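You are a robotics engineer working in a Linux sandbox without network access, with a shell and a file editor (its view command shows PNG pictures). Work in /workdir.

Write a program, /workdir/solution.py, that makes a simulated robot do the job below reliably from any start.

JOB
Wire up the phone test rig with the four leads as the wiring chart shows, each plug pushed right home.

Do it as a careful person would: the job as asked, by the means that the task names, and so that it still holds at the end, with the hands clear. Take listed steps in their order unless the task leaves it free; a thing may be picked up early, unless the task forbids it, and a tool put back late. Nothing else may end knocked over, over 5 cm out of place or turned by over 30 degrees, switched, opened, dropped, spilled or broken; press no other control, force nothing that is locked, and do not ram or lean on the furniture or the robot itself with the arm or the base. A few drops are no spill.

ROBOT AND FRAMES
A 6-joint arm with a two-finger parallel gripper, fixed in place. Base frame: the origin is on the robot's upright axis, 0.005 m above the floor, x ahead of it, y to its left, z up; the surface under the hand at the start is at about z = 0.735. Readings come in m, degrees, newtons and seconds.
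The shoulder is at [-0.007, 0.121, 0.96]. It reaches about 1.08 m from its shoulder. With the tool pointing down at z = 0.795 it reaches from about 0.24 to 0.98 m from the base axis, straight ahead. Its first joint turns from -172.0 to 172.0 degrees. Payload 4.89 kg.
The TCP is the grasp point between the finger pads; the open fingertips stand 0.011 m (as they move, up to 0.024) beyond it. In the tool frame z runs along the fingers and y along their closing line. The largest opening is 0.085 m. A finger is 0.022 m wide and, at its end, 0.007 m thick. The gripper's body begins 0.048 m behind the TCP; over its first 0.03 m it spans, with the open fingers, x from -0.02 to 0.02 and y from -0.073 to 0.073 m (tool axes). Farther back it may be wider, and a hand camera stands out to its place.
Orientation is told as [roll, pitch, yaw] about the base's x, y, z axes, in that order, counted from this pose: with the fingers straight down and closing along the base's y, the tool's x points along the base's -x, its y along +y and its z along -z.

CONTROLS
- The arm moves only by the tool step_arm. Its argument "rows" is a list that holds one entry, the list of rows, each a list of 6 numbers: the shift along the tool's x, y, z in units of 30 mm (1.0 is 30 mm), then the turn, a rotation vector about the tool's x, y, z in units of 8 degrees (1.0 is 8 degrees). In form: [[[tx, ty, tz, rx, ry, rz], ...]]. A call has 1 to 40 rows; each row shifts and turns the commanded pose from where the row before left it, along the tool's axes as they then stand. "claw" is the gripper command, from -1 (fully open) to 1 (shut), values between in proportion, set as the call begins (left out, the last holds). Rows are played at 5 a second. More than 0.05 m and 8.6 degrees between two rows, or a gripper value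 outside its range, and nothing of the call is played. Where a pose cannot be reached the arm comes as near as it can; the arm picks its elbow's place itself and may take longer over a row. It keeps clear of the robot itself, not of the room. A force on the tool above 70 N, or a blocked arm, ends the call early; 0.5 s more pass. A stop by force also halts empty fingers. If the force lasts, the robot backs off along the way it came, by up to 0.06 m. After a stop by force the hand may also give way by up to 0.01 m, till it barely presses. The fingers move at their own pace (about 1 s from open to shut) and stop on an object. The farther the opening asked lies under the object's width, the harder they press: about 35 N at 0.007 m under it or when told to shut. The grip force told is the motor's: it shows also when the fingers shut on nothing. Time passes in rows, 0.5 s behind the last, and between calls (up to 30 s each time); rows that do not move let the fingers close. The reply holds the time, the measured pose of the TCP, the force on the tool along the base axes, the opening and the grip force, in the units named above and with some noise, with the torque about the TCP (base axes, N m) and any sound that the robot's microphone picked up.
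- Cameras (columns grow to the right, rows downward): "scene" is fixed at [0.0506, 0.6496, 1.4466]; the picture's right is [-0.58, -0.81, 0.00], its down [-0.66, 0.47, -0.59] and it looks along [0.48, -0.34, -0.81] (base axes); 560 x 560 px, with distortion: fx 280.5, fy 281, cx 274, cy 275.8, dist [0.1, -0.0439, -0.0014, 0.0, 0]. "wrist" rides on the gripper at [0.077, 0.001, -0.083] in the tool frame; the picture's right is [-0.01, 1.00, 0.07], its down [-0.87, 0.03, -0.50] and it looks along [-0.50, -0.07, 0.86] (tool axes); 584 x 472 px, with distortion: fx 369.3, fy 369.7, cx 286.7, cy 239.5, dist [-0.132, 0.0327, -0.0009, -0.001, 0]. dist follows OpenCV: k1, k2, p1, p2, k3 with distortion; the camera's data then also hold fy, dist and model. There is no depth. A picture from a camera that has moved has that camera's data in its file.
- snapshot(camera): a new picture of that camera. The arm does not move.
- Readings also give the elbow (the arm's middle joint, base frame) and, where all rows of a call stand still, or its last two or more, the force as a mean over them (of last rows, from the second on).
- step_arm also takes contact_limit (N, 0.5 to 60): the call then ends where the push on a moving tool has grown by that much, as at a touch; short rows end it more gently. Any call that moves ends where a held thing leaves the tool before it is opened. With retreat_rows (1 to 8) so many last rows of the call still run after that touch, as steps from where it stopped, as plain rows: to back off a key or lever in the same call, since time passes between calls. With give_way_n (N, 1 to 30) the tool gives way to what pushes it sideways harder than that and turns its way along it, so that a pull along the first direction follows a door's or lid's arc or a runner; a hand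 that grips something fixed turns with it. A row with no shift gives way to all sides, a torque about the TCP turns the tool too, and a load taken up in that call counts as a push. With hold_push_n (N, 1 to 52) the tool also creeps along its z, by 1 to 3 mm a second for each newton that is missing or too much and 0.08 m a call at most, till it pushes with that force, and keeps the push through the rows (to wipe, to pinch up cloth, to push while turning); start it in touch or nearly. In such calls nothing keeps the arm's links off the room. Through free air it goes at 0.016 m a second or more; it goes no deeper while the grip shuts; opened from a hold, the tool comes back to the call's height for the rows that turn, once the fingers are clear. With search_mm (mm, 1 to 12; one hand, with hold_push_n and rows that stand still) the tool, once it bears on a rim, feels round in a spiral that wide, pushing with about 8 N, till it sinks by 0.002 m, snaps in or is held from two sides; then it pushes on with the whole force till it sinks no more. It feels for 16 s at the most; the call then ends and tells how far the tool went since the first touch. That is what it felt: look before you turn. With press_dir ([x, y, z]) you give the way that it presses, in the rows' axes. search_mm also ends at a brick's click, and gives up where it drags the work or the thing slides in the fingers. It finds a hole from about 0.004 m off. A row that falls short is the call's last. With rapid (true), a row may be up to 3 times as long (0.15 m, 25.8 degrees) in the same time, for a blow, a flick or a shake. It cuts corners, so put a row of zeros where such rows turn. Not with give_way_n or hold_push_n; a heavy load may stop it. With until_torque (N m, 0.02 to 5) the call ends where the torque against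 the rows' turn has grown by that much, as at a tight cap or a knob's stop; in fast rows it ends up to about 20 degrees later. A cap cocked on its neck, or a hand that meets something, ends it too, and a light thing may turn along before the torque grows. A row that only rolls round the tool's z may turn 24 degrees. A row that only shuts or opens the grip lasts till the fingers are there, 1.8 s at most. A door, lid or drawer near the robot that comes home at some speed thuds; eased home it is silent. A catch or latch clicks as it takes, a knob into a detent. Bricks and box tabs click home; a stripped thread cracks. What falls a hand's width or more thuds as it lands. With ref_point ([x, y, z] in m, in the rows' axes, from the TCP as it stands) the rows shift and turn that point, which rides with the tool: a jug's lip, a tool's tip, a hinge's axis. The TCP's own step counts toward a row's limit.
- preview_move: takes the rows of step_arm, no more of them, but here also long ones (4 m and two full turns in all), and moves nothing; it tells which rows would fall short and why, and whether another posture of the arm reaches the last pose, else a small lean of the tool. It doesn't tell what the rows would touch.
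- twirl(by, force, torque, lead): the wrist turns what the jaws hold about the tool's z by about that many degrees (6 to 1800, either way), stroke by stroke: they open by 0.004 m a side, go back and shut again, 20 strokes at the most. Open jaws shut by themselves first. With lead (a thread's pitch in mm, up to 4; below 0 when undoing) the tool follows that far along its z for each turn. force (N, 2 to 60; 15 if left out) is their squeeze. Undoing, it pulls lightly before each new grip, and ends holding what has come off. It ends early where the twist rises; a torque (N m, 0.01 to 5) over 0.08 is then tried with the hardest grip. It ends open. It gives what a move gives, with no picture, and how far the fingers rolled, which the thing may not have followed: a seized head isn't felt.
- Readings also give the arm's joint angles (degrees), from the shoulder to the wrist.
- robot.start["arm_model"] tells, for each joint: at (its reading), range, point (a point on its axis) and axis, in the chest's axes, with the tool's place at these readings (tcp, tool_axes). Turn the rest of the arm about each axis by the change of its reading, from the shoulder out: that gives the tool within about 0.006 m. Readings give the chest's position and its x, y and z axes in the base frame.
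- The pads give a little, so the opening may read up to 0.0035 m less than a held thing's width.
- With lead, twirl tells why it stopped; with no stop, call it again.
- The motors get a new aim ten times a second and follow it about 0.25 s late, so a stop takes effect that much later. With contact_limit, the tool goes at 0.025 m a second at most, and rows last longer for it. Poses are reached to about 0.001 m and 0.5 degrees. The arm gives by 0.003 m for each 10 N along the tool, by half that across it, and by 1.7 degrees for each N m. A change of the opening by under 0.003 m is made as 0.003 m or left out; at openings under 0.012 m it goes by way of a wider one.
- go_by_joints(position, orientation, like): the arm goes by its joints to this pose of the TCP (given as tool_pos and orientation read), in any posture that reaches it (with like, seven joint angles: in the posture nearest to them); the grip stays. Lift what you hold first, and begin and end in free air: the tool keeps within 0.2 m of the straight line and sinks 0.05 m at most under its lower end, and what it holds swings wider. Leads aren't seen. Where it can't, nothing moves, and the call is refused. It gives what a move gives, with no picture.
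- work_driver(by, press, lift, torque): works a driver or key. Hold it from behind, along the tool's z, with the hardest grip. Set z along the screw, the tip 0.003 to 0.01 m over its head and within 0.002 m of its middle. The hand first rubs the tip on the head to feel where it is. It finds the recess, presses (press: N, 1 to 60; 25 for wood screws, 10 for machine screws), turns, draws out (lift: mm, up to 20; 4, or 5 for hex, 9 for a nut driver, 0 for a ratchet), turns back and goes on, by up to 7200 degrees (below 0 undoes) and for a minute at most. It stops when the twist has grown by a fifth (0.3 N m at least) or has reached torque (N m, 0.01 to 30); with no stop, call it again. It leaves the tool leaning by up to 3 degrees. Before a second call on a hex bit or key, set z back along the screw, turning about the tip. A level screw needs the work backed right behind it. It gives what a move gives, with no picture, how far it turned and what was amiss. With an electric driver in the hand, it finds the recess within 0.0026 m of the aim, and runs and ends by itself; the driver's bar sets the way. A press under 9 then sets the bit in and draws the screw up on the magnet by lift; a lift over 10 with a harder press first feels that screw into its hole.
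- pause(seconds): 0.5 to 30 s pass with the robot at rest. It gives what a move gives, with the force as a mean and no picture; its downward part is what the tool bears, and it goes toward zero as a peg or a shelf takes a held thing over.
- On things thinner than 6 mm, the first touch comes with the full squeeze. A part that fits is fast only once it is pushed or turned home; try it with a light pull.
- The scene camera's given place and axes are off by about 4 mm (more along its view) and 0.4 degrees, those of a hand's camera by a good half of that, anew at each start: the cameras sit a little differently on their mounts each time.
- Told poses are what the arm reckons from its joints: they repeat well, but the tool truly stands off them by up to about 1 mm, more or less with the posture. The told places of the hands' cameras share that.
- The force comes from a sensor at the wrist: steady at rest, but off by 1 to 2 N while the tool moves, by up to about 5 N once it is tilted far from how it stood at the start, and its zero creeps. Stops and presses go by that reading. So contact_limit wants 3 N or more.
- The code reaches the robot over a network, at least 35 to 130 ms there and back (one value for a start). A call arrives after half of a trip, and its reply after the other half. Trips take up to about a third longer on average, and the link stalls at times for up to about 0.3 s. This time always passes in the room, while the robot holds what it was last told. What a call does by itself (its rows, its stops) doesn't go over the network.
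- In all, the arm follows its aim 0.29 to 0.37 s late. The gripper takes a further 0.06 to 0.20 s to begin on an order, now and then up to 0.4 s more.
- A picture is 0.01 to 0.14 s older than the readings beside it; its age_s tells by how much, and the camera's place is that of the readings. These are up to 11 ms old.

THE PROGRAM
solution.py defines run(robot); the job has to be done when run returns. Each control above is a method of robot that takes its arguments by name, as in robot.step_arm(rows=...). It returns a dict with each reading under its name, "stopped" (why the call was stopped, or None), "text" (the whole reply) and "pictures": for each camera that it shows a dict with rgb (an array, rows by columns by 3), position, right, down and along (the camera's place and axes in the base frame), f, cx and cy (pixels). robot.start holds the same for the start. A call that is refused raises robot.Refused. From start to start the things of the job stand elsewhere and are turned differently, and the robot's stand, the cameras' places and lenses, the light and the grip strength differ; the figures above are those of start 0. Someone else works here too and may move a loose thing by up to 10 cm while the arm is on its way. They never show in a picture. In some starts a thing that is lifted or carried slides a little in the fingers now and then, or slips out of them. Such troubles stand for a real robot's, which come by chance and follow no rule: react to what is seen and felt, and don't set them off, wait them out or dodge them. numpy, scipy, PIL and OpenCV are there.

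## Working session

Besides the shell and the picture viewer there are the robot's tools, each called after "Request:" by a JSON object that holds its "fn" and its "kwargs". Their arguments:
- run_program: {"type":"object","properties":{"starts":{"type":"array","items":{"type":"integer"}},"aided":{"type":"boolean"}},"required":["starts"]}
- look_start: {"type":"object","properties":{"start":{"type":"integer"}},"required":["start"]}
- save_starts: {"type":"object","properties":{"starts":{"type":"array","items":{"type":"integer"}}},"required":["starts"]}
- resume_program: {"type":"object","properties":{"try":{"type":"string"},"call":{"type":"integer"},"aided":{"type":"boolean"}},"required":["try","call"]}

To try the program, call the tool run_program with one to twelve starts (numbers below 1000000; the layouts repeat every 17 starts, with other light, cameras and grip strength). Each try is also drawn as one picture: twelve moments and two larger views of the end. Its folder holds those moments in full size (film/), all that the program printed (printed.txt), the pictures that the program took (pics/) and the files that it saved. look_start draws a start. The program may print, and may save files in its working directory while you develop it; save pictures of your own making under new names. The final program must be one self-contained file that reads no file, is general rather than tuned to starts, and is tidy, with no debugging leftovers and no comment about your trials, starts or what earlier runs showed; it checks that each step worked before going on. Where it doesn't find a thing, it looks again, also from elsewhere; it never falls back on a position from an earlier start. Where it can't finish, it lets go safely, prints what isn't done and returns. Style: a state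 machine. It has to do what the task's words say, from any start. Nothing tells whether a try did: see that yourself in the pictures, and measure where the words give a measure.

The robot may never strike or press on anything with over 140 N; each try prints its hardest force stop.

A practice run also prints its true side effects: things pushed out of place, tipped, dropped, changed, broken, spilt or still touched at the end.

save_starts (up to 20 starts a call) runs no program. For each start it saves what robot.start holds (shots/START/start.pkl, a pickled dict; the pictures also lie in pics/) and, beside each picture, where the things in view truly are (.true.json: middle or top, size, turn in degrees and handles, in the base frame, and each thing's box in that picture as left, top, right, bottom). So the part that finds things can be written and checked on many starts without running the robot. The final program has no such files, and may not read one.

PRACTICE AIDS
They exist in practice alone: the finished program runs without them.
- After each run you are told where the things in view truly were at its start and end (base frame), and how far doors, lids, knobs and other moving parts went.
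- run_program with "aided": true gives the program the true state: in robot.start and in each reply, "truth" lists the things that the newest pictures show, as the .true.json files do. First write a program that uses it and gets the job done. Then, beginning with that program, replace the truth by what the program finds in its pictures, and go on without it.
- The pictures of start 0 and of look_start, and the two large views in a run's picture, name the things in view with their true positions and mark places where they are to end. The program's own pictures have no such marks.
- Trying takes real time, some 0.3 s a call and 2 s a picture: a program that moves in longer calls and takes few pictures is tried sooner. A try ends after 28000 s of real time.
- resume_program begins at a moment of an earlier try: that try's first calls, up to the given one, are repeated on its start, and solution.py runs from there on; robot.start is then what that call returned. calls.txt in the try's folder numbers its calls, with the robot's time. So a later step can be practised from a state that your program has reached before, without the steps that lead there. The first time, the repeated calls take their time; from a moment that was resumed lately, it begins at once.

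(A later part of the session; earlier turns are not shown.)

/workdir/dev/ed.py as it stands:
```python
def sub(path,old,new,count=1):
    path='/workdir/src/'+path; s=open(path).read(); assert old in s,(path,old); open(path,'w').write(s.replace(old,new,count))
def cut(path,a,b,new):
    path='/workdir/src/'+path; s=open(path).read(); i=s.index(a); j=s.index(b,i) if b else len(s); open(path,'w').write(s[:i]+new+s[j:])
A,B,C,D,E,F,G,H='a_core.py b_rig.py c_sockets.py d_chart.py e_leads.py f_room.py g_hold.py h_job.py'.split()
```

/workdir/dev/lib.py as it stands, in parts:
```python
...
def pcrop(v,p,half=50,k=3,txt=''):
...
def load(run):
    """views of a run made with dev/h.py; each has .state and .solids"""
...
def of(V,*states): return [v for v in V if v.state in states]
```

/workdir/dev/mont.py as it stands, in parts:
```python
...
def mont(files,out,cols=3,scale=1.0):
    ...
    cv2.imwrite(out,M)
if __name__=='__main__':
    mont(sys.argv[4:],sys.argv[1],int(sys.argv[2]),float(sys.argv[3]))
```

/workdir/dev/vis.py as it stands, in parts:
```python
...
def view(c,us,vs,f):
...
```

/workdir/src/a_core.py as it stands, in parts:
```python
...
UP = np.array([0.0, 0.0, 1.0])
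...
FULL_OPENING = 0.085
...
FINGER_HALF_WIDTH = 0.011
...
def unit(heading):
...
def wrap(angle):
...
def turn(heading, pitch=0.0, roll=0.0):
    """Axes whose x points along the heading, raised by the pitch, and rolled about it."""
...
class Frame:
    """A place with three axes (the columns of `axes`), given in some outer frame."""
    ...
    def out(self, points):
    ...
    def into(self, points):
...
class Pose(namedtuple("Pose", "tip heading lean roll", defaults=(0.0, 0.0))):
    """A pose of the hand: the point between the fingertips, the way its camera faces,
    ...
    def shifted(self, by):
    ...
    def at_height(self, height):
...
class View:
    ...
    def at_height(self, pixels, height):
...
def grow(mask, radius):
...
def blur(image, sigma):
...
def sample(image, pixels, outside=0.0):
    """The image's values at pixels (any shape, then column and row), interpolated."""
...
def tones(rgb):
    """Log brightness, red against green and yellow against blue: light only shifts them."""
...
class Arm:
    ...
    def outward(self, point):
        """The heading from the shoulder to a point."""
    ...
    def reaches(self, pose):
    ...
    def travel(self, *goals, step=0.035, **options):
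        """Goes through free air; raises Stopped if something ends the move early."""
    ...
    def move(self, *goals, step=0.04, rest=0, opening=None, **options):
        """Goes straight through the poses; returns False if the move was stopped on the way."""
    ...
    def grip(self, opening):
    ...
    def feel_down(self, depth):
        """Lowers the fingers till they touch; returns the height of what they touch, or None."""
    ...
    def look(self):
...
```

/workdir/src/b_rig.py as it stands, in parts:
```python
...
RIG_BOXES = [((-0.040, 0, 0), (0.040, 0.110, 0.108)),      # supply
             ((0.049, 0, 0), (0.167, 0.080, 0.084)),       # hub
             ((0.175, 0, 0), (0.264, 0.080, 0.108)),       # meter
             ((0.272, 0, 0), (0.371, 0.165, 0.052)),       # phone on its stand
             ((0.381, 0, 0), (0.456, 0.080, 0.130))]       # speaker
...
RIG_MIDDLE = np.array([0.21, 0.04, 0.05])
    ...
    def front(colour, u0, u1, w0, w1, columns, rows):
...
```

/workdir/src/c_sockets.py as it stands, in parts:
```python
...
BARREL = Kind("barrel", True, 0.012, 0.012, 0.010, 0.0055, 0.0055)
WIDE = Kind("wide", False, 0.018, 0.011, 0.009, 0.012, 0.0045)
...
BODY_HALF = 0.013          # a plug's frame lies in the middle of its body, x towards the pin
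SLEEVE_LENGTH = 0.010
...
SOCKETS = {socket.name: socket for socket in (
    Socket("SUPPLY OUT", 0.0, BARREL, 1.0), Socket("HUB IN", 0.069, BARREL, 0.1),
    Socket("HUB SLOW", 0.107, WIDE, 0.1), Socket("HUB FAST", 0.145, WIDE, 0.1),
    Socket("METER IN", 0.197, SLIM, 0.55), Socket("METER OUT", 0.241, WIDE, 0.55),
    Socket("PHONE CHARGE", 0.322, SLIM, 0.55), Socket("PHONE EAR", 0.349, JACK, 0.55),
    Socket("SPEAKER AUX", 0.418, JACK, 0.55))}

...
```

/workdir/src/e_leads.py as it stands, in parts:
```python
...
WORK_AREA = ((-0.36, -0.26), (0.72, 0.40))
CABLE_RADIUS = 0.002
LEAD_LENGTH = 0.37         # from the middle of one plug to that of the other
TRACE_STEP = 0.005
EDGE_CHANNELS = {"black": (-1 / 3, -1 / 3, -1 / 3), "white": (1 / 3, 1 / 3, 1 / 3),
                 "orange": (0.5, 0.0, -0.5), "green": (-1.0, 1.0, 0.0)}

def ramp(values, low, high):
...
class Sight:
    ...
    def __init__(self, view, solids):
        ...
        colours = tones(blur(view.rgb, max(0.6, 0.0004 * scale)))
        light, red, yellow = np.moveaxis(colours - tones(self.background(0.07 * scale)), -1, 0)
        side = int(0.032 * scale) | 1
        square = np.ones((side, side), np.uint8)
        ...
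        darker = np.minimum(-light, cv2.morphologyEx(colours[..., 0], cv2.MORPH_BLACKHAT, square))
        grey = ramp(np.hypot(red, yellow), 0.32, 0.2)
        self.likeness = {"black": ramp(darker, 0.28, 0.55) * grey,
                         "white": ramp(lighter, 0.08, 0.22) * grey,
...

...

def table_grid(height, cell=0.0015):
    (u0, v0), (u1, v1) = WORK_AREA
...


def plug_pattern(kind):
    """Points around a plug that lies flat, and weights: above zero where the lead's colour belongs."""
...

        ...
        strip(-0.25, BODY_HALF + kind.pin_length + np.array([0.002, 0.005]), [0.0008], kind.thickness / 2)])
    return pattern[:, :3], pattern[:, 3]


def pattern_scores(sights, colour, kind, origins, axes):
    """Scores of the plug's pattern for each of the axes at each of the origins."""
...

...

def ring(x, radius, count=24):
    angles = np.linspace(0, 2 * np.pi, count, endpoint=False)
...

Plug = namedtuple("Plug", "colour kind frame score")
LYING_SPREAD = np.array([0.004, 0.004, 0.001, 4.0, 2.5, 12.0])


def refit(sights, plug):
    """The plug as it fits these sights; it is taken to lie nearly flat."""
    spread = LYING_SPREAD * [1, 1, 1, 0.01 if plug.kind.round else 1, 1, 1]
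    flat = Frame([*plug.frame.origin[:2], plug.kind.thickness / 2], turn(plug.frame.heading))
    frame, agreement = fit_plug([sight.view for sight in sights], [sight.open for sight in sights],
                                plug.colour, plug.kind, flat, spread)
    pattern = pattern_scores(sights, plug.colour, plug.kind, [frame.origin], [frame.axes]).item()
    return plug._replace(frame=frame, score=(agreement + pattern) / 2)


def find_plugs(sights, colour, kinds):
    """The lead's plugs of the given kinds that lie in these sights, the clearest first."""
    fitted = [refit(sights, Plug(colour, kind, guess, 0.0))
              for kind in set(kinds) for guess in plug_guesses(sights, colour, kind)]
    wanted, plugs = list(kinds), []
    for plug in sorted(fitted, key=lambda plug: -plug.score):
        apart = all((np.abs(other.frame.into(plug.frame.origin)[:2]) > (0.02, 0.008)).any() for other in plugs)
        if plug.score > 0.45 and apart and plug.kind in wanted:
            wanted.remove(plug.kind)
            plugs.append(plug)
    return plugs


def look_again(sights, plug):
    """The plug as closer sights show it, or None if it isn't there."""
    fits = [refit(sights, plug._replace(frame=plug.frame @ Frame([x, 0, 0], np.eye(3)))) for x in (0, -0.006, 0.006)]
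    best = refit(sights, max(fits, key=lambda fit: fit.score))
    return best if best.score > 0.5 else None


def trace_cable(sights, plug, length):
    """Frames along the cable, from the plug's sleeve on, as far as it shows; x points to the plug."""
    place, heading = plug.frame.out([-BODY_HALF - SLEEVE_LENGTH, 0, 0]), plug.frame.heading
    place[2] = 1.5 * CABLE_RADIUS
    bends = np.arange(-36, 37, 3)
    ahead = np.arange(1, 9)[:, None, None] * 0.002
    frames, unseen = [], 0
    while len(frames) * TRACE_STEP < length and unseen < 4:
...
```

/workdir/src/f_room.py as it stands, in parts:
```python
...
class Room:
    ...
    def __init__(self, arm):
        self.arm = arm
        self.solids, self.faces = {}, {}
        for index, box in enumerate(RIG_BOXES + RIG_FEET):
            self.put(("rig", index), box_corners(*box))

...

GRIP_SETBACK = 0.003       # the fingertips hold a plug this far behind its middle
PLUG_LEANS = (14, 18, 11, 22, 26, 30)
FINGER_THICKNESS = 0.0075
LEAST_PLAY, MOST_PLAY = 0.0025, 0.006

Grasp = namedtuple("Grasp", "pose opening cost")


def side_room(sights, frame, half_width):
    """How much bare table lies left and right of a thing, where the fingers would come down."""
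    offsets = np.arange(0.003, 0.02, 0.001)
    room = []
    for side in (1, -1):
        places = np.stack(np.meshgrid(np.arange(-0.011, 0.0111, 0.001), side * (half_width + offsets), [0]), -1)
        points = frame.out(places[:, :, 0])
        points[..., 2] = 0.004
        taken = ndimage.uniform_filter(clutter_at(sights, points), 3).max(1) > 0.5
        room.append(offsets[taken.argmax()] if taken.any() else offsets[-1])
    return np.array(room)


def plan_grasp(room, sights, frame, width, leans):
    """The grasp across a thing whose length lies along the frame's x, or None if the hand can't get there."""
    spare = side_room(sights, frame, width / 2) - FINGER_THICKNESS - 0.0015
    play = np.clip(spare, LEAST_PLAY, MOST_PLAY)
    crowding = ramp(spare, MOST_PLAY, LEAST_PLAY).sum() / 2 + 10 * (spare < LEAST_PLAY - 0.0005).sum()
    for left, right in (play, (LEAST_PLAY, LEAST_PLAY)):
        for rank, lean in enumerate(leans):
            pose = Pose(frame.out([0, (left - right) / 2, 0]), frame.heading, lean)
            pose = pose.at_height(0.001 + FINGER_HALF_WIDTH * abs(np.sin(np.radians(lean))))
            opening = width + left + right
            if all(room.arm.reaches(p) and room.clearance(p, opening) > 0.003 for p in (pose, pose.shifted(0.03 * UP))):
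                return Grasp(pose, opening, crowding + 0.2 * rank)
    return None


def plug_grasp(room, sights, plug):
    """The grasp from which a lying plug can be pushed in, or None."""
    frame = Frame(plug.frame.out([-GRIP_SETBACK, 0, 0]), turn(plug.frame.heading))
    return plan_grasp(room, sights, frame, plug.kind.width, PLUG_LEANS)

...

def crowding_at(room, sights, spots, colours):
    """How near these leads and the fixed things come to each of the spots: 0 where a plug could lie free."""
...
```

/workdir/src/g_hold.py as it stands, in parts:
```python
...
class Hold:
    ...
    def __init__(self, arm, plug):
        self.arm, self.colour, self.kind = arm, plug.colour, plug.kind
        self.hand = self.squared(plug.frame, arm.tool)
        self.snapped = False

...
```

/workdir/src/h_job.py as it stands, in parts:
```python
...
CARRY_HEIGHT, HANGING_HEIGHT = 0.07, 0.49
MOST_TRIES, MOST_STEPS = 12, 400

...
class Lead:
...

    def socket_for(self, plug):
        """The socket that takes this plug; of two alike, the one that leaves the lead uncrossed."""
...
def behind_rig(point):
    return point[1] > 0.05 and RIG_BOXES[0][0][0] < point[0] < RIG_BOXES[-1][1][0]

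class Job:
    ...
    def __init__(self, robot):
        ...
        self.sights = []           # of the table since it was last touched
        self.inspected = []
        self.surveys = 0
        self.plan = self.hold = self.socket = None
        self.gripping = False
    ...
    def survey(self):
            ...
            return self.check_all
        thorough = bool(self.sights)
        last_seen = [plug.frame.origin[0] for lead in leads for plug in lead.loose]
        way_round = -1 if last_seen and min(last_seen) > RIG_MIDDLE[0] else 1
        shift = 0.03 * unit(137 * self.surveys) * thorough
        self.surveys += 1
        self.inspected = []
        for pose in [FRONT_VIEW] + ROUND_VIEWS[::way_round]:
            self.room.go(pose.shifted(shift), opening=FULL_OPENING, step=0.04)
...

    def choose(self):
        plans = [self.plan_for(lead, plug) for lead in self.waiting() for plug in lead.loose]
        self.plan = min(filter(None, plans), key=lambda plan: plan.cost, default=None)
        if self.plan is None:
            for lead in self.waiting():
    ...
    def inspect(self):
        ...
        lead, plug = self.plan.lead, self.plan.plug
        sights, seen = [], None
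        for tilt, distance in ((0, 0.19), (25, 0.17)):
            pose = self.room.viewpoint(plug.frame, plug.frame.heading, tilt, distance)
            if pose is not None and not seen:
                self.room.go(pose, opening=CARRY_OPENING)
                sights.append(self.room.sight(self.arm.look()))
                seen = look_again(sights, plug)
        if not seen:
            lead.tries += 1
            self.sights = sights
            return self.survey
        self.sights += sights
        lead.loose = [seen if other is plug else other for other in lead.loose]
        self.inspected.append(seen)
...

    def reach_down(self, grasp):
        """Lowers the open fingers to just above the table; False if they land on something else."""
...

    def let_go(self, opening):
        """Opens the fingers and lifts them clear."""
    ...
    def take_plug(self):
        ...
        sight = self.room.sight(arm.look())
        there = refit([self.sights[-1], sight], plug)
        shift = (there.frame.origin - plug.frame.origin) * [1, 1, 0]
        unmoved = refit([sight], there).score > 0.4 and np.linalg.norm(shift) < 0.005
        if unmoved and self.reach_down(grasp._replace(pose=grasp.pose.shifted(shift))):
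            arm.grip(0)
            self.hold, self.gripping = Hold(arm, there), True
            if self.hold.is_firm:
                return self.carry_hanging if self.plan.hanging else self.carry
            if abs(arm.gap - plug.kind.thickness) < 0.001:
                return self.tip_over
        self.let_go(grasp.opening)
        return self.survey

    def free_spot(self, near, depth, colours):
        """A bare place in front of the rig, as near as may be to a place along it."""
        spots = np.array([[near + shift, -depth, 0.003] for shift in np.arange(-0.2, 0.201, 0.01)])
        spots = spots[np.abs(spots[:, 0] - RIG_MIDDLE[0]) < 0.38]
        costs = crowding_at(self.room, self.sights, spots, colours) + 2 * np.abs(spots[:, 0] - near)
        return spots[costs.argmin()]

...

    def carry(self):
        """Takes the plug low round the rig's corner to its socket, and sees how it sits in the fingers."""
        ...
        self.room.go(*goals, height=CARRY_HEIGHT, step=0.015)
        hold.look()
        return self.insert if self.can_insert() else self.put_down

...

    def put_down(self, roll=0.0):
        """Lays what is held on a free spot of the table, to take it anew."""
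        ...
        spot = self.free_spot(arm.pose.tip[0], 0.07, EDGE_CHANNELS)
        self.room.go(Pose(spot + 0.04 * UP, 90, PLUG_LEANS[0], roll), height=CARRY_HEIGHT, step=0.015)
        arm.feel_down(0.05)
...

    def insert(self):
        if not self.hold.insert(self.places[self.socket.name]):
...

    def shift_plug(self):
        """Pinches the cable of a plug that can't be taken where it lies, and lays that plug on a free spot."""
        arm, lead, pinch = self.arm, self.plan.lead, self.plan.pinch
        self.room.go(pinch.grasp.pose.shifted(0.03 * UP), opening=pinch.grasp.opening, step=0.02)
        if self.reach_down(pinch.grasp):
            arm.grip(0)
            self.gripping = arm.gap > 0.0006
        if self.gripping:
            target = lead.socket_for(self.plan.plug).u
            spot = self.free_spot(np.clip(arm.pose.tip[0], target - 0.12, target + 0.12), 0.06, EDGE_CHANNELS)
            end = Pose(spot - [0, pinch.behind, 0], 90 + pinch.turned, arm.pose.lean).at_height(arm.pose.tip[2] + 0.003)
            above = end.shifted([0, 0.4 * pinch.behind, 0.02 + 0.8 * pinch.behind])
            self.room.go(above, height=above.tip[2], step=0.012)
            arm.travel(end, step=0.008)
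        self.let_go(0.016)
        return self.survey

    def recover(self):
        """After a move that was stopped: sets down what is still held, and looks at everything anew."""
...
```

View /workdir/v/a.png

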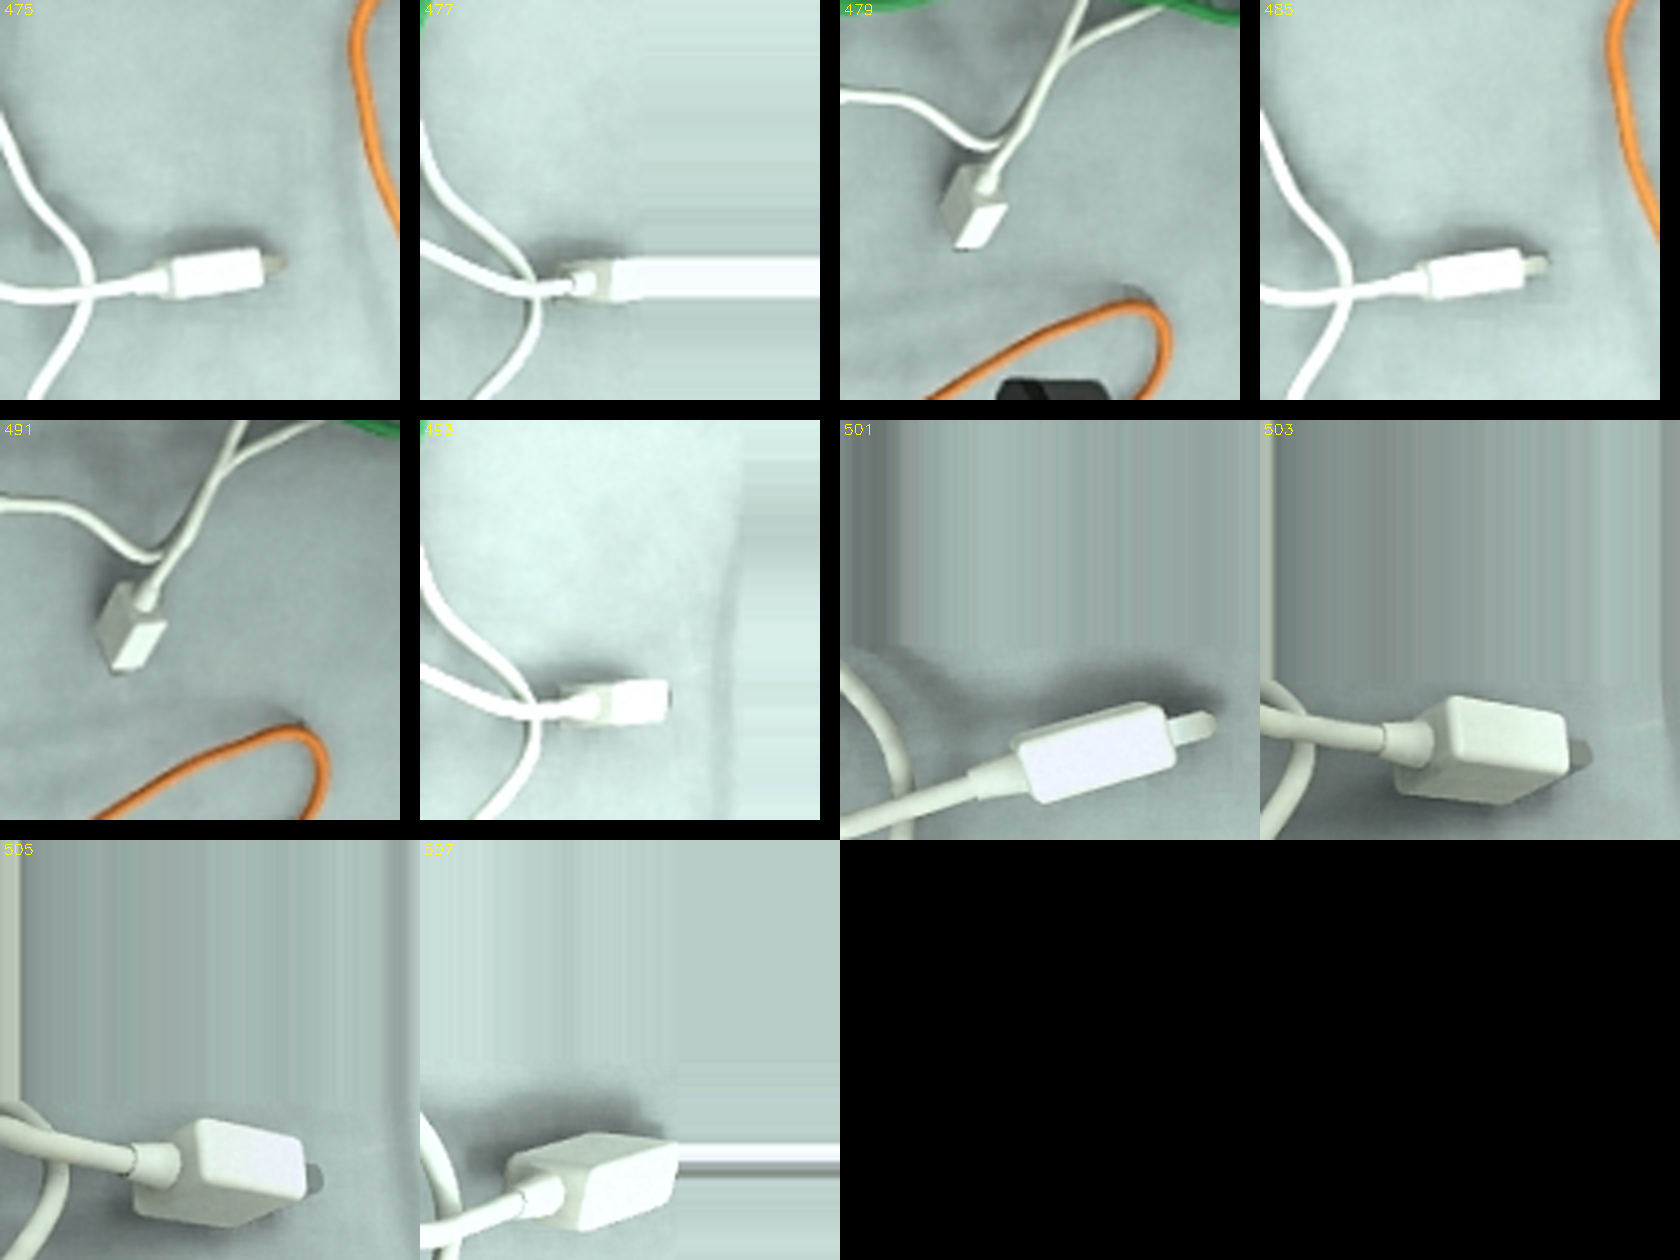

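```bash
cd /workdir && cat > /tmp/e.py <<'EOF'
exec(open('dev/ed.py').read())
sub(E,'TRACE_STEP = 0.005\n','TRACE_STEP = 0.005\nMAP_CELL = 0.0015\n')
cut(E,'def table_grid(','def plug_pattern(','''def table_map(sights, colour):
    """A grid of places at a lying plug's height, and how much each looks like the lead."""
    (u0, v0), (u1, v1) = WORK_AREA
    grid = np.stack(np.meshgrid(np.arange(u0, u1, MAP_CELL), np.arange(v0, v1, MAP_CELL), [0.006]), -1)[:, :, 0]
    return grid, likeness_at(sights, colour, grid)[0]


''')
cut(E,'def pattern_scores(','def ring(','''def plug_guesses(grid, likeness, kind, count):
    """Rough frames of the places on a table map that look most like such a plug."""
    thick = blur(likeness, 2.2) > 0.55
    spots, cells = grid[thick], np.argwhere(thick)[:, None, ::-1]
    places, weights = plug_pattern(kind)
    headings = np.arange(0, 360, 7.5)
    scores = np.array([sample(likeness, cells + (places @ turn(heading).T)[:, :2] / MAP_CELL) @ weights
                       for heading in headings]).T
    guesses = []
    while len(guesses) < count and scores.max(initial=0) > 0.4:
        spot, way = np.unravel_index(scores.argmax(), scores.shape)
        guesses.append(Frame(spots[spot], turn(headings[way])))
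        near = np.abs(guesses[-1].into(spots)[:, :2]) < (0.014, 0.008)
        scores[np.ix_(near.all(1), np.abs(wrap(headings - headings[way])) < 50)] = 0
    return guesses


''')
sub(E,'    return pattern[:, :3], pattern[:, 3]','    return pattern[:, :3] - kind.thickness / 2 * UP, pattern[:, 3]')
cut(E,'Plug = namedtuple(','def trace_cable(','''LYING_SPREAD = np.array([0.004, 0.004, 0.001, 4.0, 2.5, 12.0])
TILTED_SPREAD = np.array([0.004, 0.004, 0.004, 20.0, 12.0, 12.0])


class Plug(namedtuple("Plug", "colour kind frame score")):
    """A plug as it was seen; the score tells how clearly."""

    @property
    def lies_flat(self):
        upright = self.kind.round or abs(self.frame.axes[2, 2]) > 0.93
        return upright and abs(self.frame.pitch) < 10 and self.frame.origin[2] < self.kind.thickness / 2 + 0.004


def refit(sights, plug):
    """The plug as it fits these sights; one that lay nearly flat is taken to lie so still."""
    colour, kind, guess, _ = plug
    spread = (LYING_SPREAD if plug.lies_flat else TILTED_SPREAD) * [1, 1, 1, 0.01 if kind.round else 1, 1, 1]
    if plug.lies_flat:
        guess = Frame([*guess.origin[:2], kind.thickness / 2], turn(guess.heading))
    frame, agreement = fit_plug([sight.view for sight in sights], [sight.open for sight in sights],
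                                colour, kind, guess, spread)
    if plug.lies_flat:
        places, weights = plug_pattern(kind)
        score = (agreement + likeness_at(sights, colour, frame.out(places))[0] @ weights) / 2
    else:
        score = agreement * likeness_at(sights, colour, frame.out(np.vstack(plug_shapes(kind)) * 0.8))[0].mean()
    return Plug(colour, kind, frame, score)


def tilted_plugs(sights, colour, kinds):
    """Fits of plugs that stand on their narrow side or are propped up by their cable."""
    fits = []
    for sight in sights:
        for guess in plug_guesses(*table_map([sight], colour), BARREL, 2):
            others = sorted(sights, key=lambda other: other.weigh(guess.origin)[1])[-3:]
            ray = sight.view.frame.origin - guess.origin
            starts = [Plug(colour, kind, Frame(guess.origin + rise * ray / ray[2], turn(guess.heading, pitch, roll)), 0)
                      for rise, pitch in ((0.003, 0), (0.006, -15), (0.011, -32), (0.016, -50), (0.014, 0))
                      for kind in kinds for roll in ((0,) if kind.round else (0, 60, 120))]
            best = max((refit(others, start) for start in starts), key=lambda fit: fit.score)
            fits.append(refit(others, best))
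    return fits


def clearest(plugs, kinds):
    """Of overlapping fits the best, and no more of each kind than wanted."""
    wanted, chosen = list(kinds), []
    for plug in sorted(plugs, key=lambda plug: -plug.score):
        apart = all((np.abs(other.frame.into(plug.frame.origin)) > (0.02, 0.008, 0.008)).any() for other in chosen)
        if plug.score > 0.45 and apart and plug.kind in wanted:
            wanted.remove(plug.kind)
            chosen.append(plug)
    return chosen


def find_plugs(sights, colour, kinds, thorough=False, false_places=()):
    """The lead's plugs of the given kinds in these sights, but for unclear ones at places known to be bare."""
    def believed(fits):
        return [fit for fit in fits if fit.score > 0.7
                or all(np.linalg.norm(fit.frame.origin - place) > 0.03 for place in false_places)]

    grid, likeness = table_map(sights, colour)
    plugs = clearest(believed(refit(sights, Plug(colour, kind, guess, 0.0)) for kind in set(kinds)
                              for guess in plug_guesses(grid, likeness, kind, 5)), kinds)
    if thorough and sum(plug.score > 0.62 for plug in plugs) < len(kinds):
        plugs = clearest(plugs + believed(tilted_plugs(sights[-5:], colour, set(kinds))), kinds)
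    return plugs


def look_again(sights, plug):
    """The plug as closer sights show it, or None if it isn't there."""
    fits = [refit(sights, plug._replace(frame=plug.frame @ Frame([x, 0, 0], np.eye(3)))) for x in (0, -0.006, 0.006)]
    fits = [refit(sights, max(fits, key=lambda fit: fit.score))]
    if fits[0].score < 0.62:
        fits += [fit for fit in find_plugs(sights, plug.colour, [plug.kind], thorough=len(sights) > 1)
                 if np.linalg.norm(fit.frame.origin - plug.frame.origin) < 0.02]
    best = max(fits, key=lambda fit: fit.score)
    return best if best.score > 0.5 else None


''')
EOF
python3 /tmp/e.py; grep -l "dropped" runs/*/printed.txt; python3 - <<'EOF'
exec(open('/workdir/dev/lib.py').read())
import time
def pr(P): print([(p.kind.name,p.frame.origin,round(p.frame.heading),round(p.frame.pitch),round(p.frame.roll),round(float(p.score),2)) for p in P],round(time.time()-t,1))
a,V=load('014_start0')
S=[Sight(v,v.solids.values()) for v in V if 474<=v.call<=493]
for s in [S[:5],S[5:],S[:1]]:
    t=time.time(); pr(find_plugs(s,'white',[WIDE],True))
a,V=load('014_start2')
S=[Sight(v,v.solids.values()) for v in V if 55<=v.call<=64]
for s in (S[:1],S): t=time.time(); pr(find_plugs(s,'black',[BARREL]*2,True))
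EOF
```

```text
[] 3.0
[] 3.0
[('wide', array([ 0.2726, -0.0876,  0.0081]), -173, -10, 82, 0.88)] 0.4
[('barrel', array([-0.0522, -0.047 ,  0.0156]), 120, -18, 4, 0.73), ('barrel', array([-0.0361, -0.0549,  0.0059]), 84, 0, 0, 0.51)] 0.2
[('barrel', array([-0.0575, -0.0456,  0.0057]), 112, 0, 0, 0.61), ('barrel', array([ 0.6602, -0.1772,  0.006 ]), -91, 0, 0, 0.51)] 1.6
```

```bash
cd /workdir && python3 - <<'EOF'
exec(open('/workdir/dev/lib.py').read())
def pr(P):
    for p in P: print(p.kind.name,p.frame.origin,round(p.frame.heading),round(p.frame.pitch),round(p.frame.roll),round(float(p.score),2))
a,V=load('014_start0')
S=[Sight(v,v.solids.values()) for v in V if 474<=v.call<=483]
F=tilted_plugs(S,'white',{WIDE}); pr(F)
p=Plug('white',WIDE,Frame([.2733,-.0889,.0167],turn(-173,-32,90)),0)
q=refit(S,p); pr([q]); print(fit_plug([s.view for s in S],[s.open for s in S],'white',WIDE,p.frame,TILTED_SPREAD)[1],[s.weigh(p.frame.origin)[1] for s in S])
ims=[pcrop(s.view,q,30,6) for s in S]
for s in S:
    import copy; v=copy.copy(s.view); v.rgb=np.dstack([s.likeness['white']*255]*3).astype(np.uint8); ims.append(pcrop(v,q,30,6))
a,V=load('014_start2')
S=[Sight(v,v.solids.values()) for v in V if 55<=v.call<=64]
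q=find_plugs(S,'black',[BARREL])[0]
ims+=[pcrop(s.view,q,30,6) for s in S]
mont(ims,'/workdir/v/a.png',5,.8)
EOF
```

```text
wide [ 0.2734 -0.0891  0.0173] -178 -36 80 0.42
wide [ 0.2737 -0.0897  0.0207] 16 -44 103 0.33
wide [0.6985 0.1433 0.0054] 6 -4 106 0.17
wide [0.6864 0.1332 0.0056] -177 0 0 0.19
wide [ 0.1757 -0.2172  0.0028] -174 0 -6 0.07
wide [ 0.2734 -0.089   0.0173] -179 -35 79 0.42
wide [ 0.2556 -0.2175  0.0028] -2 0 6 0.07
wide [ 0.0177 -0.2443  0.0055] -135 0 0 0.14
wide [ 0.2734 -0.089   0.0173] -179 -35 80 0.42
0.6971054614637133 [np.float64(28.520359094891784), np.float64(10.277015592087164), np.float64(11.44903226075794), np.float64(0.0), np.float64(0.0)]
```

View /workdir/v/a.png

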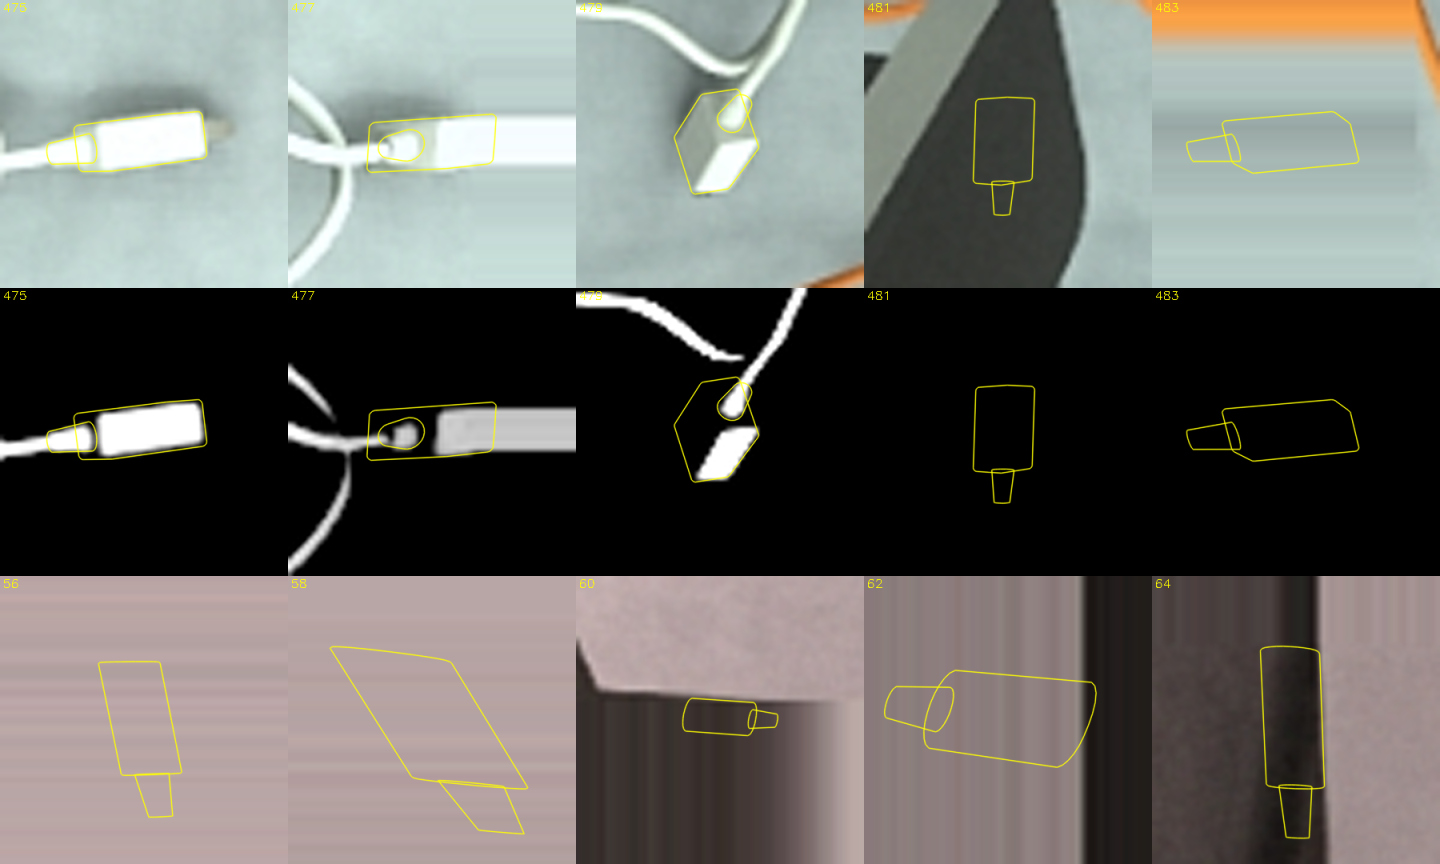

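```bash
cd /workdir && cat > /tmp/e.py <<'EOF'
exec(open('dev/ed.py').read())
sub(E,'''        score = agreement * likeness_at(sights, colour, frame.out(np.vstack(plug_shapes(kind)) * 0.8))[0].mean()
''','''        axis = frame.out(np.linspace([-0.026, 0, 0], [0.01, 0, 0], 13))
        score = 0.9 * agreement * np.sqrt(likeness_at(sights, colour, axis)[0].mean())
''')
sub(E,'''        light, red, yellow = np.moveaxis(colours - tones(self.background(0.07 * scale)), -1, 0)
''','''        table = tones(self.background(0.07 * scale))
        light, red, yellow = np.moveaxis(colours - table, -1, 0)
''')
sub(E,'''        grey = ramp(np.hypot(red, yellow), 0.32, 0.2)
''','''        floor = grow(table[..., 0] < np.percentile(table[..., 0][self.open], 70) - 0.65, int(0.008 * scale))
        grey = ramp(np.hypot(red, yellow), 0.32, 0.2) * ~floor
''')
sub(F,'''        self.solids, self.faces = {}, {}
''','''        self.solids, self.faces = {}, {}
        self.missed = []           # poses where a grasp has failed
''')
cut(F,'GRIP_SETBACK =','def crowding_at(','''GRIP_SETBACK = 0.003       # the fingertips hold a plug this far behind its middle
PLUG_LEANS, PINCH_LEANS = (14, 18, 11, 22, 26, 30), (0, 10, -10, 20, 30)
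FINGER_THICKNESS = 0.007
LEAST_PLAY, MOST_PLAY = 0.0015, 0.006

Grasp = namedtuple("Grasp", "pose opening cost")
Pinch = namedtuple("Pinch", "grasp behind turned")


def strip_across(frame, offsets):
    """Points beside a frame, as far along it as a finger is wide: one row for each offset."""
    places = np.stack(np.meshgrid(np.arange(-0.011, 0.0111, 0.001), offsets, [0]), -1)[:, :, 0]
    return frame.origin + places @ turn(frame.heading).T


def side_room(sights, frame, half_width):
    """How much bare table lies left and right of a thing, where the fingers would come down."""
    offsets = np.arange(0.003, 0.022, 0.001)
    room = []
    for side in (1, -1):
        points = strip_across(frame, side * (half_width + offsets))
        black_less_shadows = ndimage.minimum_filter(clutter_at(sights, points, ["black"]), 3)
        clutter = np.maximum(black_less_shadows, clutter_at(sights, points, ["white", "orange", "green"]))
        taken = ndimage.uniform_filter(clutter, 3).max(1) > 0.55
        room.append(offsets[taken.argmax()] if taken.any() else offsets[-1])
    return np.array(room)


def plan_grasp(room, sights, frame, width, leans):
    """The grasp across a thing whose length lies along the frame's x, or None if the hand can't get there."""
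    spare = side_room(sights, frame, width / 2) - FINGER_THICKNESS
    crowding = np.interp(spare, [-0.001, 0.0, 0.003, 0.008], [15, 5, 1, 0]).sum()
    for left, right in (np.clip(spare / 2, LEAST_PLAY, MOST_PLAY), (LEAST_PLAY, LEAST_PLAY)):
        for rank, lean in enumerate(np.add(leans, frame.pitch)):
            middle, up = frame.out([0, (left - right) / 2, 0]), frame.axes[:, 2]
            height = 0.001 + FINGER_HALF_WIDTH * abs(np.sin(np.radians(lean)))
            pose, opening = Pose(middle + up * (height - middle[2]) / up[2], frame.heading, lean), width + left + right
            if all(room.arm.reaches(p) and room.clearance(p, opening) > 0.002 for p in (pose, pose.shifted(0.03 * UP))):
                misses = sum(np.linalg.norm(old.tip - pose.tip) < 0.012 and abs(wrap(old.heading - pose.heading)) < 30
                             for old in room.missed)
                return Grasp(pose, opening, crowding + 0.2 * rank + 6 * misses)
    return None


def plug_axis(plug, behind):
    """A frame on the plug's axis, this far behind its middle, without the plug's roll."""
    return Frame(plug.frame.out([-behind, 0, 0]), turn(plug.frame.heading, 0 if plug.lies_flat else plug.frame.pitch))


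def plug_grasp(room, sights, plug):
    """The grasp from which a loose plug can be pushed in, or None."""
    return plan_grasp(room, sights, plug_axis(plug, GRIP_SETBACK), plug.kind.width, PLUG_LEANS)


def plan_pinch(room, sights, plug):
    """Where else to take a plug or its cable: the grasp, how far behind the plug, and the hand's turn against it."""
    frames = trace_cable(sights, plug, 0.15)[1:]
    across = np.arange(-0.008, 0.0081, 0.001)
    breadths = [likeness_at(sights, plug.colour, strip_across(frame, across))[0].sum(0).max() for frame in frames]
    places = [(Frame(plug.frame.origin, turn(plug.frame.heading)), plug.kind.width, 0.0, 0.0)]
    places += [(frame, 2 * CABLE_RADIUS + 0.001, BODY_HALF + SLEEVE_LENGTH + (index + 2) * TRACE_STEP,
                3 * max(breadth - min(np.percentile(breadths, 20), 6) - 1, 0))      # broad where two strands run together
               for index, (frame, breadth) in enumerate(zip(frames, breadths))]
    pinches = []
    for frame, width, behind, cost in places:
        for turned in (0, 180):
            grasp = plan_grasp(room, sights, frame @ Frame(np.zeros(3), turn(turned)), width, PINCH_LEANS)
            if grasp:
                pinches.append(Pinch(grasp._replace(cost=grasp.cost + cost + 20 * behind + turned / 180), behind, turned))
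    return min(pinches, key=lambda pinch: pinch.grasp.cost, default=None)


''')
sub(G,'''        self.hand = self.squared(plug.frame, arm.tool)
''','''        self.hand = self.squared(Frame(plug.frame.origin, turn(plug.frame.heading, plug.frame.pitch)), arm.tool)
''')
sub(H,'''        self.inspected = []
        self.surveys = 0
''','''        self.inspected, self.false_places = [], []
        self.surveys = 0
''')
cut(H,'        for pose in [FRONT_VIEW] + ROUND_VIEWS[::way_round]:','    def choose(self)','''        poses = [FRONT_VIEW] + ROUND_VIEWS[::way_round]
        for pose in poses:
            self.room.go(pose.shifted(shift), opening=FULL_OPENING, step=0.04)
            self.sights.append(self.room.sight(self.arm.look()))
            for lead in leads:
                lead.loose = find_plugs(self.sights, lead.colour, [socket.kind for socket in lead.empty],
                                        pose is poses[-1], self.false_places)
            if not again and all(sum(plug.score > 0.7 for plug in lead.loose) == len(lead.empty) for lead in leads):
                break
        return self.choose

    def plans_for(self, lead, plug):
        """Ways to take a plug: straight to its socket, or else first to a free spot."""
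        room, sights = self.room, self.sights
        cable = [frame.origin for end in lead.loose for frame in trace_cable(sights, end, LEAD_LENGTH / 2)]
        cable += [end.frame.origin for end in lead.loose]
        others = [other for other in self.leads if other is not lead and other.empty]
        covered = any((clutter_at(sights, np.array(cable), [other.colour]) > 0.6).any() for other in others)
        in_the_way = any(other.passes(socket) for other in others for socket in lead.sockets)
        cost = 6 * covered + 3 * in_the_way + 10 * max(0.65 - plug.score, 0) + lead.tries
        grasp = plug_grasp(room, sights, plug)
        if grasp:
            other = lead.other(plug)
            stuck = other is None or plug_grasp(room, sights, other) is None
            hanging = not lead.is_begun and (stuck or any(map(behind_rig, cable)))
            distance = abs(plug.frame.origin[0] - RIG_MIDDLE[0]) + plug.frame.origin[1]
            yield Plan(cost + grasp.cost + 2 * hanging + 5 * distance, lead, plug, grasp, None, hanging)
        pinch = (not grasp or grasp.cost > 5) and plan_pinch(room, sights, plug)
        if pinch:
            yield Plan(cost + 9 + pinch.grasp.cost, lead, plug, None, pinch, False)

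''')
sub(H,'thorough = bool(self.sights)','again = bool(self.sights)')
sub(H,'unit(137 * self.surveys) * thorough','unit(137 * self.surveys) * again')
sub(H,'''        plans = [self.plan_for(lead, plug) for lead in self.waiting() for plug in lead.loose]
        self.plan = min(filter(None, plans), key=lambda plan: plan.cost, default=None)
''','''        plans = [plan for lead in self.waiting() for plug in lead.loose for plan in self.plans_for(lead, plug)]
        self.plan = min(plans, key=lambda plan: plan.cost, default=None)
''')
sub(H,'''    def socket_for(self, plug):''','''    def passes(self, socket):
        """Whether this lead has to be carried past a socket on the way to its own."""
        return any((plug.frame.origin[0] - socket.u) * (self.sockets[0].u - socket.u) < 0 for plug in self.loose)

    def socket_for(self, plug):''')
cut(H,'        sights, seen = [], None\n','        self.sights += sights','''        sights, seen = [], None
        for swing, tilt, distance in ((0, 0, 0.19), (30, 25, 0.17)):
            pose = self.room.viewpoint(plug.frame, plug.frame.heading + swing, tilt, distance)
            if pose is not None and not (seen and seen.lies_flat and seen.score > 0.7):
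                self.room.go(pose, opening=CARRY_OPENING)
                sights.append(self.room.sight(self.arm.look()))
                seen = look_again(sights, plug)
        if not seen:
            lead.tries += 1
            self.false_places.append(plug.frame.origin)
            self.sights = sights
            return self.survey
''')
cut(H,'    def reach_down(self','    def let_go(self','''    def close_on(self, grasp):
        """Lowers the fingers to just above the table and shuts them; False if they land on something or get nothing."""
        arm = self.arm
        self.room.missed.append(grasp.pose)
        arm.travel(grasp.pose.shifted(0.013 * UP), step=0.008, rest=1, opening=grasp.opening)
        height = arm.feel_down(0.02)
        if height is not None and height < 0.0025:
            arm.move(grasp.pose.at_height(Pose.of(arm.tool).tip[2] + 0.0008))
            arm.grip(0)
            self.gripping = arm.gap > 0.0006
        return self.gripping

''')
cut(H,'        there = refit([self.sights[-1], sight], plug)','    def free_spot(self','''        there = refit([self.sights[-1], sight], plug)
        shift = (there.frame.origin - plug.frame.origin) * [1, 1, 0]
        unmoved = refit([sight], there).score > 0.5 * plug.score and np.linalg.norm(shift) < 0.005
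        if unmoved and self.close_on(grasp._replace(pose=grasp.pose.shifted(shift))):
            self.hold = Hold(arm, there)
            if self.hold.is_firm:
                return self.carry_hanging if self.plan.hanging else self.carry
            if abs(arm.gap - plug.kind.thickness) < 0.001:
                return self.put_down
        self.let_go(grasp.opening)
        return self.survey

''')
sub(H,'''        spots = spots[np.abs(spots[:, 0] - RIG_MIDDLE[0]) < 0.38]
''','''        spots = spots[[abs(spot[0] - RIG_MIDDLE[0]) < 0.38 and self.arm.reaches(Pose(spot, 90, 14)) for spot in spots]]
''')
sub(H,'''np.array([[near + shift, -depth, 0.003] for shift in np.arange(-0.2, 0.201, 0.01)])
        spots = spots[[abs(spot[0] - RIG_MIDDLE[0]) < 0.38 and self.arm.reaches(Pose(spot, 90, 14)) for spot in spots]]
        costs = crowding_at(self.room, self.sights, spots, colours) + 2 * np.abs(spots[:, 0] - near)
''','''np.array([[RIG_MIDDLE[0] + shift, -depth, 0.003] for shift in np.arange(-0.37, 0.371, 0.01)])
        costs = crowding_at(self.room, self.sights, spots, colours) + 2 * np.abs(spots[:, 0] - near)
        costs += [not self.arm.reaches(Pose(spot, 90, PLUG_LEANS[0])) for spot in spots]
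''')
cut(H,'    def put_down(self','    def insert(self','''    def put_down(self):
        """Lays what is held on a free spot, to take it anew; a plug held by its broad sides is tipped over."""
        arm, kind = self.arm, self.plan.plug.kind
        on_edge = not kind.round and abs(arm.gap - kind.thickness) < 0.001
        roll = on_edge * (50 if self.plan.lead.tries % 2 else -50)
        spot = self.free_spot(arm.pose.tip[0], 0.1 if on_edge else 0.07, EDGE_CHANNELS)
        self.room.go(Pose(spot + 0.04 * UP, 90, arm.pose.lean.clip(0, 25), roll), height=CARRY_HEIGHT, step=0.015)
        arm.feel_down(0.05)
        arm.move(arm.pose.shifted((0.008 if on_edge else 0.002) * UP), step=0.004)
        self.let_go(0.024)
        return self.survey

''')
sub(H,'arm.pose.lean.clip(0, 25)','PLUG_LEANS[0]')
cut(H,'    def shift_plug(self','    def recover(self','''    def shift_plug(self):
        """Pinches a plug that can't be taken properly where it lies, or its cable, and lays it on a free spot."""
        arm, (grasp, behind, turned) = self.arm, self.plan.pinch
        self.room.go(grasp.pose.shifted(0.03 * UP), opening=grasp.opening, step=0.02)
        if self.close_on(grasp):
            heading = 90 - np.sign(wrap(grasp.pose.heading - arm.outward(grasp.pose.tip) + 11)) * turned / 4.5
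            target = self.plan.lead.socket_for(self.plan.plug).u
            depth = np.clip(0.19 - behind, 0.045, 0.1 if turned else 0.07)
            spot = self.free_spot(np.clip(grasp.pose.tip[0], target - 0.1, target + 0.1), depth, EDGE_CHANNELS)
            end = Pose(spot - behind * unit(heading), heading + turned, grasp.pose.lean / 2).at_height(0.006)
            above = end.shifted(0.4 * behind * unit(heading) + (0.02 + 0.8 * behind) * UP)
            self.room.go(*self.way_round_rig(), above, height=max(above.tip[2], CARRY_HEIGHT), step=0.012)
            arm.travel(end, step=0.008)
        self.let_go(grasp.opening)
        return self.survey

''')
cut(H,'    def carry(self)','        hold.look()\n','''    def way_round_rig(self):
        """The poses that take the hand from beside or behind the boxes round the nearer end to their front."""
        u, v, _ = self.arm.pose.tip
        wide = RIG_MIDDLE[0] + np.sign(u - RIG_MIDDLE[0]) * max(abs(u - RIG_MIDDLE[0]), 0.31)
        corners = [(wide, max(v, 0.16))] * behind_rig((u, v)) + [(wide, -0.07)]
        beside = v > -0.06 and abs(u - RIG_MIDDLE[0]) > 0.25 or behind_rig((u, v))
        return [self.arm.pose._replace(tip=np.array([*corner, 0])) for corner in corners if beside]

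    def carry(self):
        """Takes the plug low round the rig's corner to its socket, and sees how it sits in the fingers."""
        arm, hold, place = self.arm, self.hold, self.places[self.socket.name]
        arm.travel(arm.pose.at_height(max(arm.pose.tip[2], 0.03)), step=0.01)
        self.room.go(*self.way_round_rig(), hold.pose_at(place, -0.06), hold.backdrop_pose(place),
                     height=CARRY_HEIGHT, step=0.015)
''')
sub(H,'    return point[1] > 0.05 and RIG_BOXES[0][0][0] < point[0] < RIG_BOXES[-1][1][0]','    return bool(point[1] > 0.05 and RIG_BOXES[0][0][0] < point[0] < RIG_BOXES[-1][1][0])')
sub(F,'self.missed = []           # poses where a grasp has failed','self.tried = []            # poses of past grasps: a thing that still lies there wasn\'t got')
sub(F,'in room.missed','in room.tried'); sub(H,'room.missed.append','room.tried.append')
sub(H,'MOST_TRIES, MOST_STEPS = 12, 400','MOST_TRIES, MOST_STEPS = 16, 500')
EOF
python3 /tmp/e.py; cat > dev/t_plan.py <<'EOF'
# offline: detection + plans on the first survey of runs
import sys,time
exec(open('/workdir/dev/lib.py').read())
def job(a,V,lo,hi):
    j=Job.__new__(Job); j.arm=a; j.room=Room(a); W=[v for v in V if lo<=v.call<=hi]
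    for k,s in W[-1].solids.items(): j.room.put(k,s)
    j.sights=[j.room.sight(v) for v in W]
    j.leads=[Lead(*r) for r in (('black',('SUPPLY OUT','HUB IN')),('orange',('HUB FAST','METER IN')),('white',('METER OUT','PHONE CHARGE')),('green',('PHONE EAR','SPEAKER AUX')))]
    for l in j.leads: l.empty=[s for s in l.sockets if s.name not in j.room.solids]
    t=time.time()
    for l in j.waiting(): l.loose=find_plugs(j.sights,l.colour,[s.kind for s in l.empty],True)
    t1=time.time()
    for l in j.waiting():
        for p in l.loose:
            print('%s %s (%.3f %.3f %.3f) h%.0f p%.0f s%.2f'%(p.colour,p.kind.name,*p.frame.origin,p.frame.heading,p.frame.pitch,p.score),
              ['%.1f g%.1f l%.0f %s'%(q.cost,(q.grasp or q.pinch.grasp).cost,(q.grasp or q.pinch.grasp).pose.lean,'H'*q.hanging+('P%.3f,%d'%q.pinch[1:] if q.pinch else '')) for q in j.plans_for(l,p)])
    print('times %.1f %.1f'%(t1-t,time.time()-t1)); return j
if __name__=='__main__':
    a,V=load(sys.argv[1])
    for r in sys.argv[2:]: print('--',r); job(a,V,*map(int,r.split('-')))
EOF
python3 dev/t_plan.py 014_start0 30-39 81-86 284-287 474-483;python3 dev/t_plan.py 014_start2 30-43 55-64 210-223
```

```text
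-- 30-39
black barrel (-0.177 0.021 0.006) h109 p-0 s0.96 ['5.0 g0.0 l14 ']
black barrel (-0.190 -0.009 0.006) h140 p-0 s0.94 ['6.0 g1.0 l14 ']
orange slim (-0.079 0.045 0.004) h67 p-0 s0.94 ['15.9 g0.9 l10 P0.033,0']
orange wide (-0.118 0.061 0.005) h67 p0 s0.94 ['9.9 g0.0 l14 H']
white wide (0.543 0.072 0.006) h81 p0 s0.82 ['17.0 g15.0 l14 ', '10.8 g1.8 l0 P0.088,0']
white slim (0.623 0.130 0.006) h100 p-2 s0.77 ['3.3 g0.6 l22 ']
green jack (0.459 0.149 0.006) h72 p0 s0.84 ['16.0 g4.0 l30 P0.158,0']
green jack (0.560 0.145 0.006) h63 p0 s0.80 ['7.5 g0.0 l14 H']
times 1.3 2.9
-- 81-86
black barrel (-0.142 -0.081 0.006) h157 p-1 s0.91 ['16.4 g15.0 l14 ', '9.9 g0.9 l0 P0.043,0']
times 0.2 0.4
-- 284-287
white wide (0.517 -0.006 0.006) h-4 p-0 s0.89 ['10.0 g1.0 l0 P0.000,180']
times 0.1 1.3
-- 474-483
white wide (0.273 -0.089 0.017) h-179 p-35 s0.54 ['1.0 g0.0 l-21 ']
times 1.5 0.0
-- 30-43
black barrel (-0.160 0.127 0.005) h78 p2 s0.78 ['6.3 g0.8 l14 ']
black barrel (-0.135 0.142 0.005) h86 p2 s0.76 ['6.2 g0.8 l14 ']
orange slim (0.077 0.159 0.004) h88 p-0 s0.67 ['15.0 g0.0 l0 P0.000,0']
orange wide (0.025 0.170 0.005) h115 p0 s0.67 ['18.0 g3.0 l10 P0.033,180']
white wide (0.570 0.048 0.006) h125 p0 s0.81 ['19.0 g15.0 l14 H', '10.2 g1.2 l0 P0.038,0']
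white slim (0.597 0.101 0.005) h129 p-0 s0.76 []
green jack (0.510 0.107 0.004) h130 p-1 s0.87 ['6.0 g1.0 l14 ']
green jack (0.537 0.101 0.005) h110 p1 s0.71 ['20.1 g15.0 l14 ', '14.2 g2.2 l0 P0.108,0']
times 1.8 2.8
-- 55-64
black barrel (-0.058 -0.046 0.006) h112 p-0 s0.61 ['19.5 g15.0 l14 ', '13.9 g1.5 l0 P0.073,0']
black barrel (-0.042 -0.054 0.006) h87 p-1 s0.51 ['20.4 g15.0 l14 ', '14.5 g1.1 l0 P0.053,0']
orange wide (0.025 0.171 0.005) h115 p1 s0.69 ['9.4 g0.4 l-10 P0.000,0']
orange slim (0.077 0.159 0.004) h89 p0 s0.67 ['9.0 g0.0 l0 P0.000,0']
white wide (0.570 0.048 0.006) h124 p0 s0.81 ['19.0 g15.0 l14 H', '10.2 g1.2 l0 P0.038,0']
white slim (0.596 0.101 0.004) h128 p-0 s0.76 []
green jack (0.510 0.107 0.004) h130 p-1 s0.86 ['7.4 g2.3 l14 ']
green jack (0.536 0.103 0.005) h109 p-0 s0.79 ['20.1 g15.0 l14 ', '14.3 g2.3 l0 P0.113,0']
times 2.5 3.3
-- 210-223
black barrel (0.342 -0.239 0.006) h81 p-0 s0.56 ['3.4 g0.0 l14 ']
black barrel (-0.059 -0.046 0.005) h111 p-0 s0.56 ['20.1 g15.0 l14 ', '14.4 g1.5 l0 P0.073,0']
orange slim (0.077 0.159 0.004) h88 p-0 s0.68 ['12.0 g0.0 l0 P0.000,0']
orange wide (0.025 0.171 0.005) h115 p1 s0.67 ['12.4 g0.4 l-10 P0.000,0']
green jack (0.497 -0.053 0.007) h102 p-2 s0.81 ['16.2 g15.0 l14 ', '11.3 g2.3 l0 P0.113,0']
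green jack (0.512 -0.061 0.006) h86 p0 s0.75 ['16.2 g15.0 l14 ', '11.1 g2.1 l0 P0.103,0']
times 1.6 3.5
```

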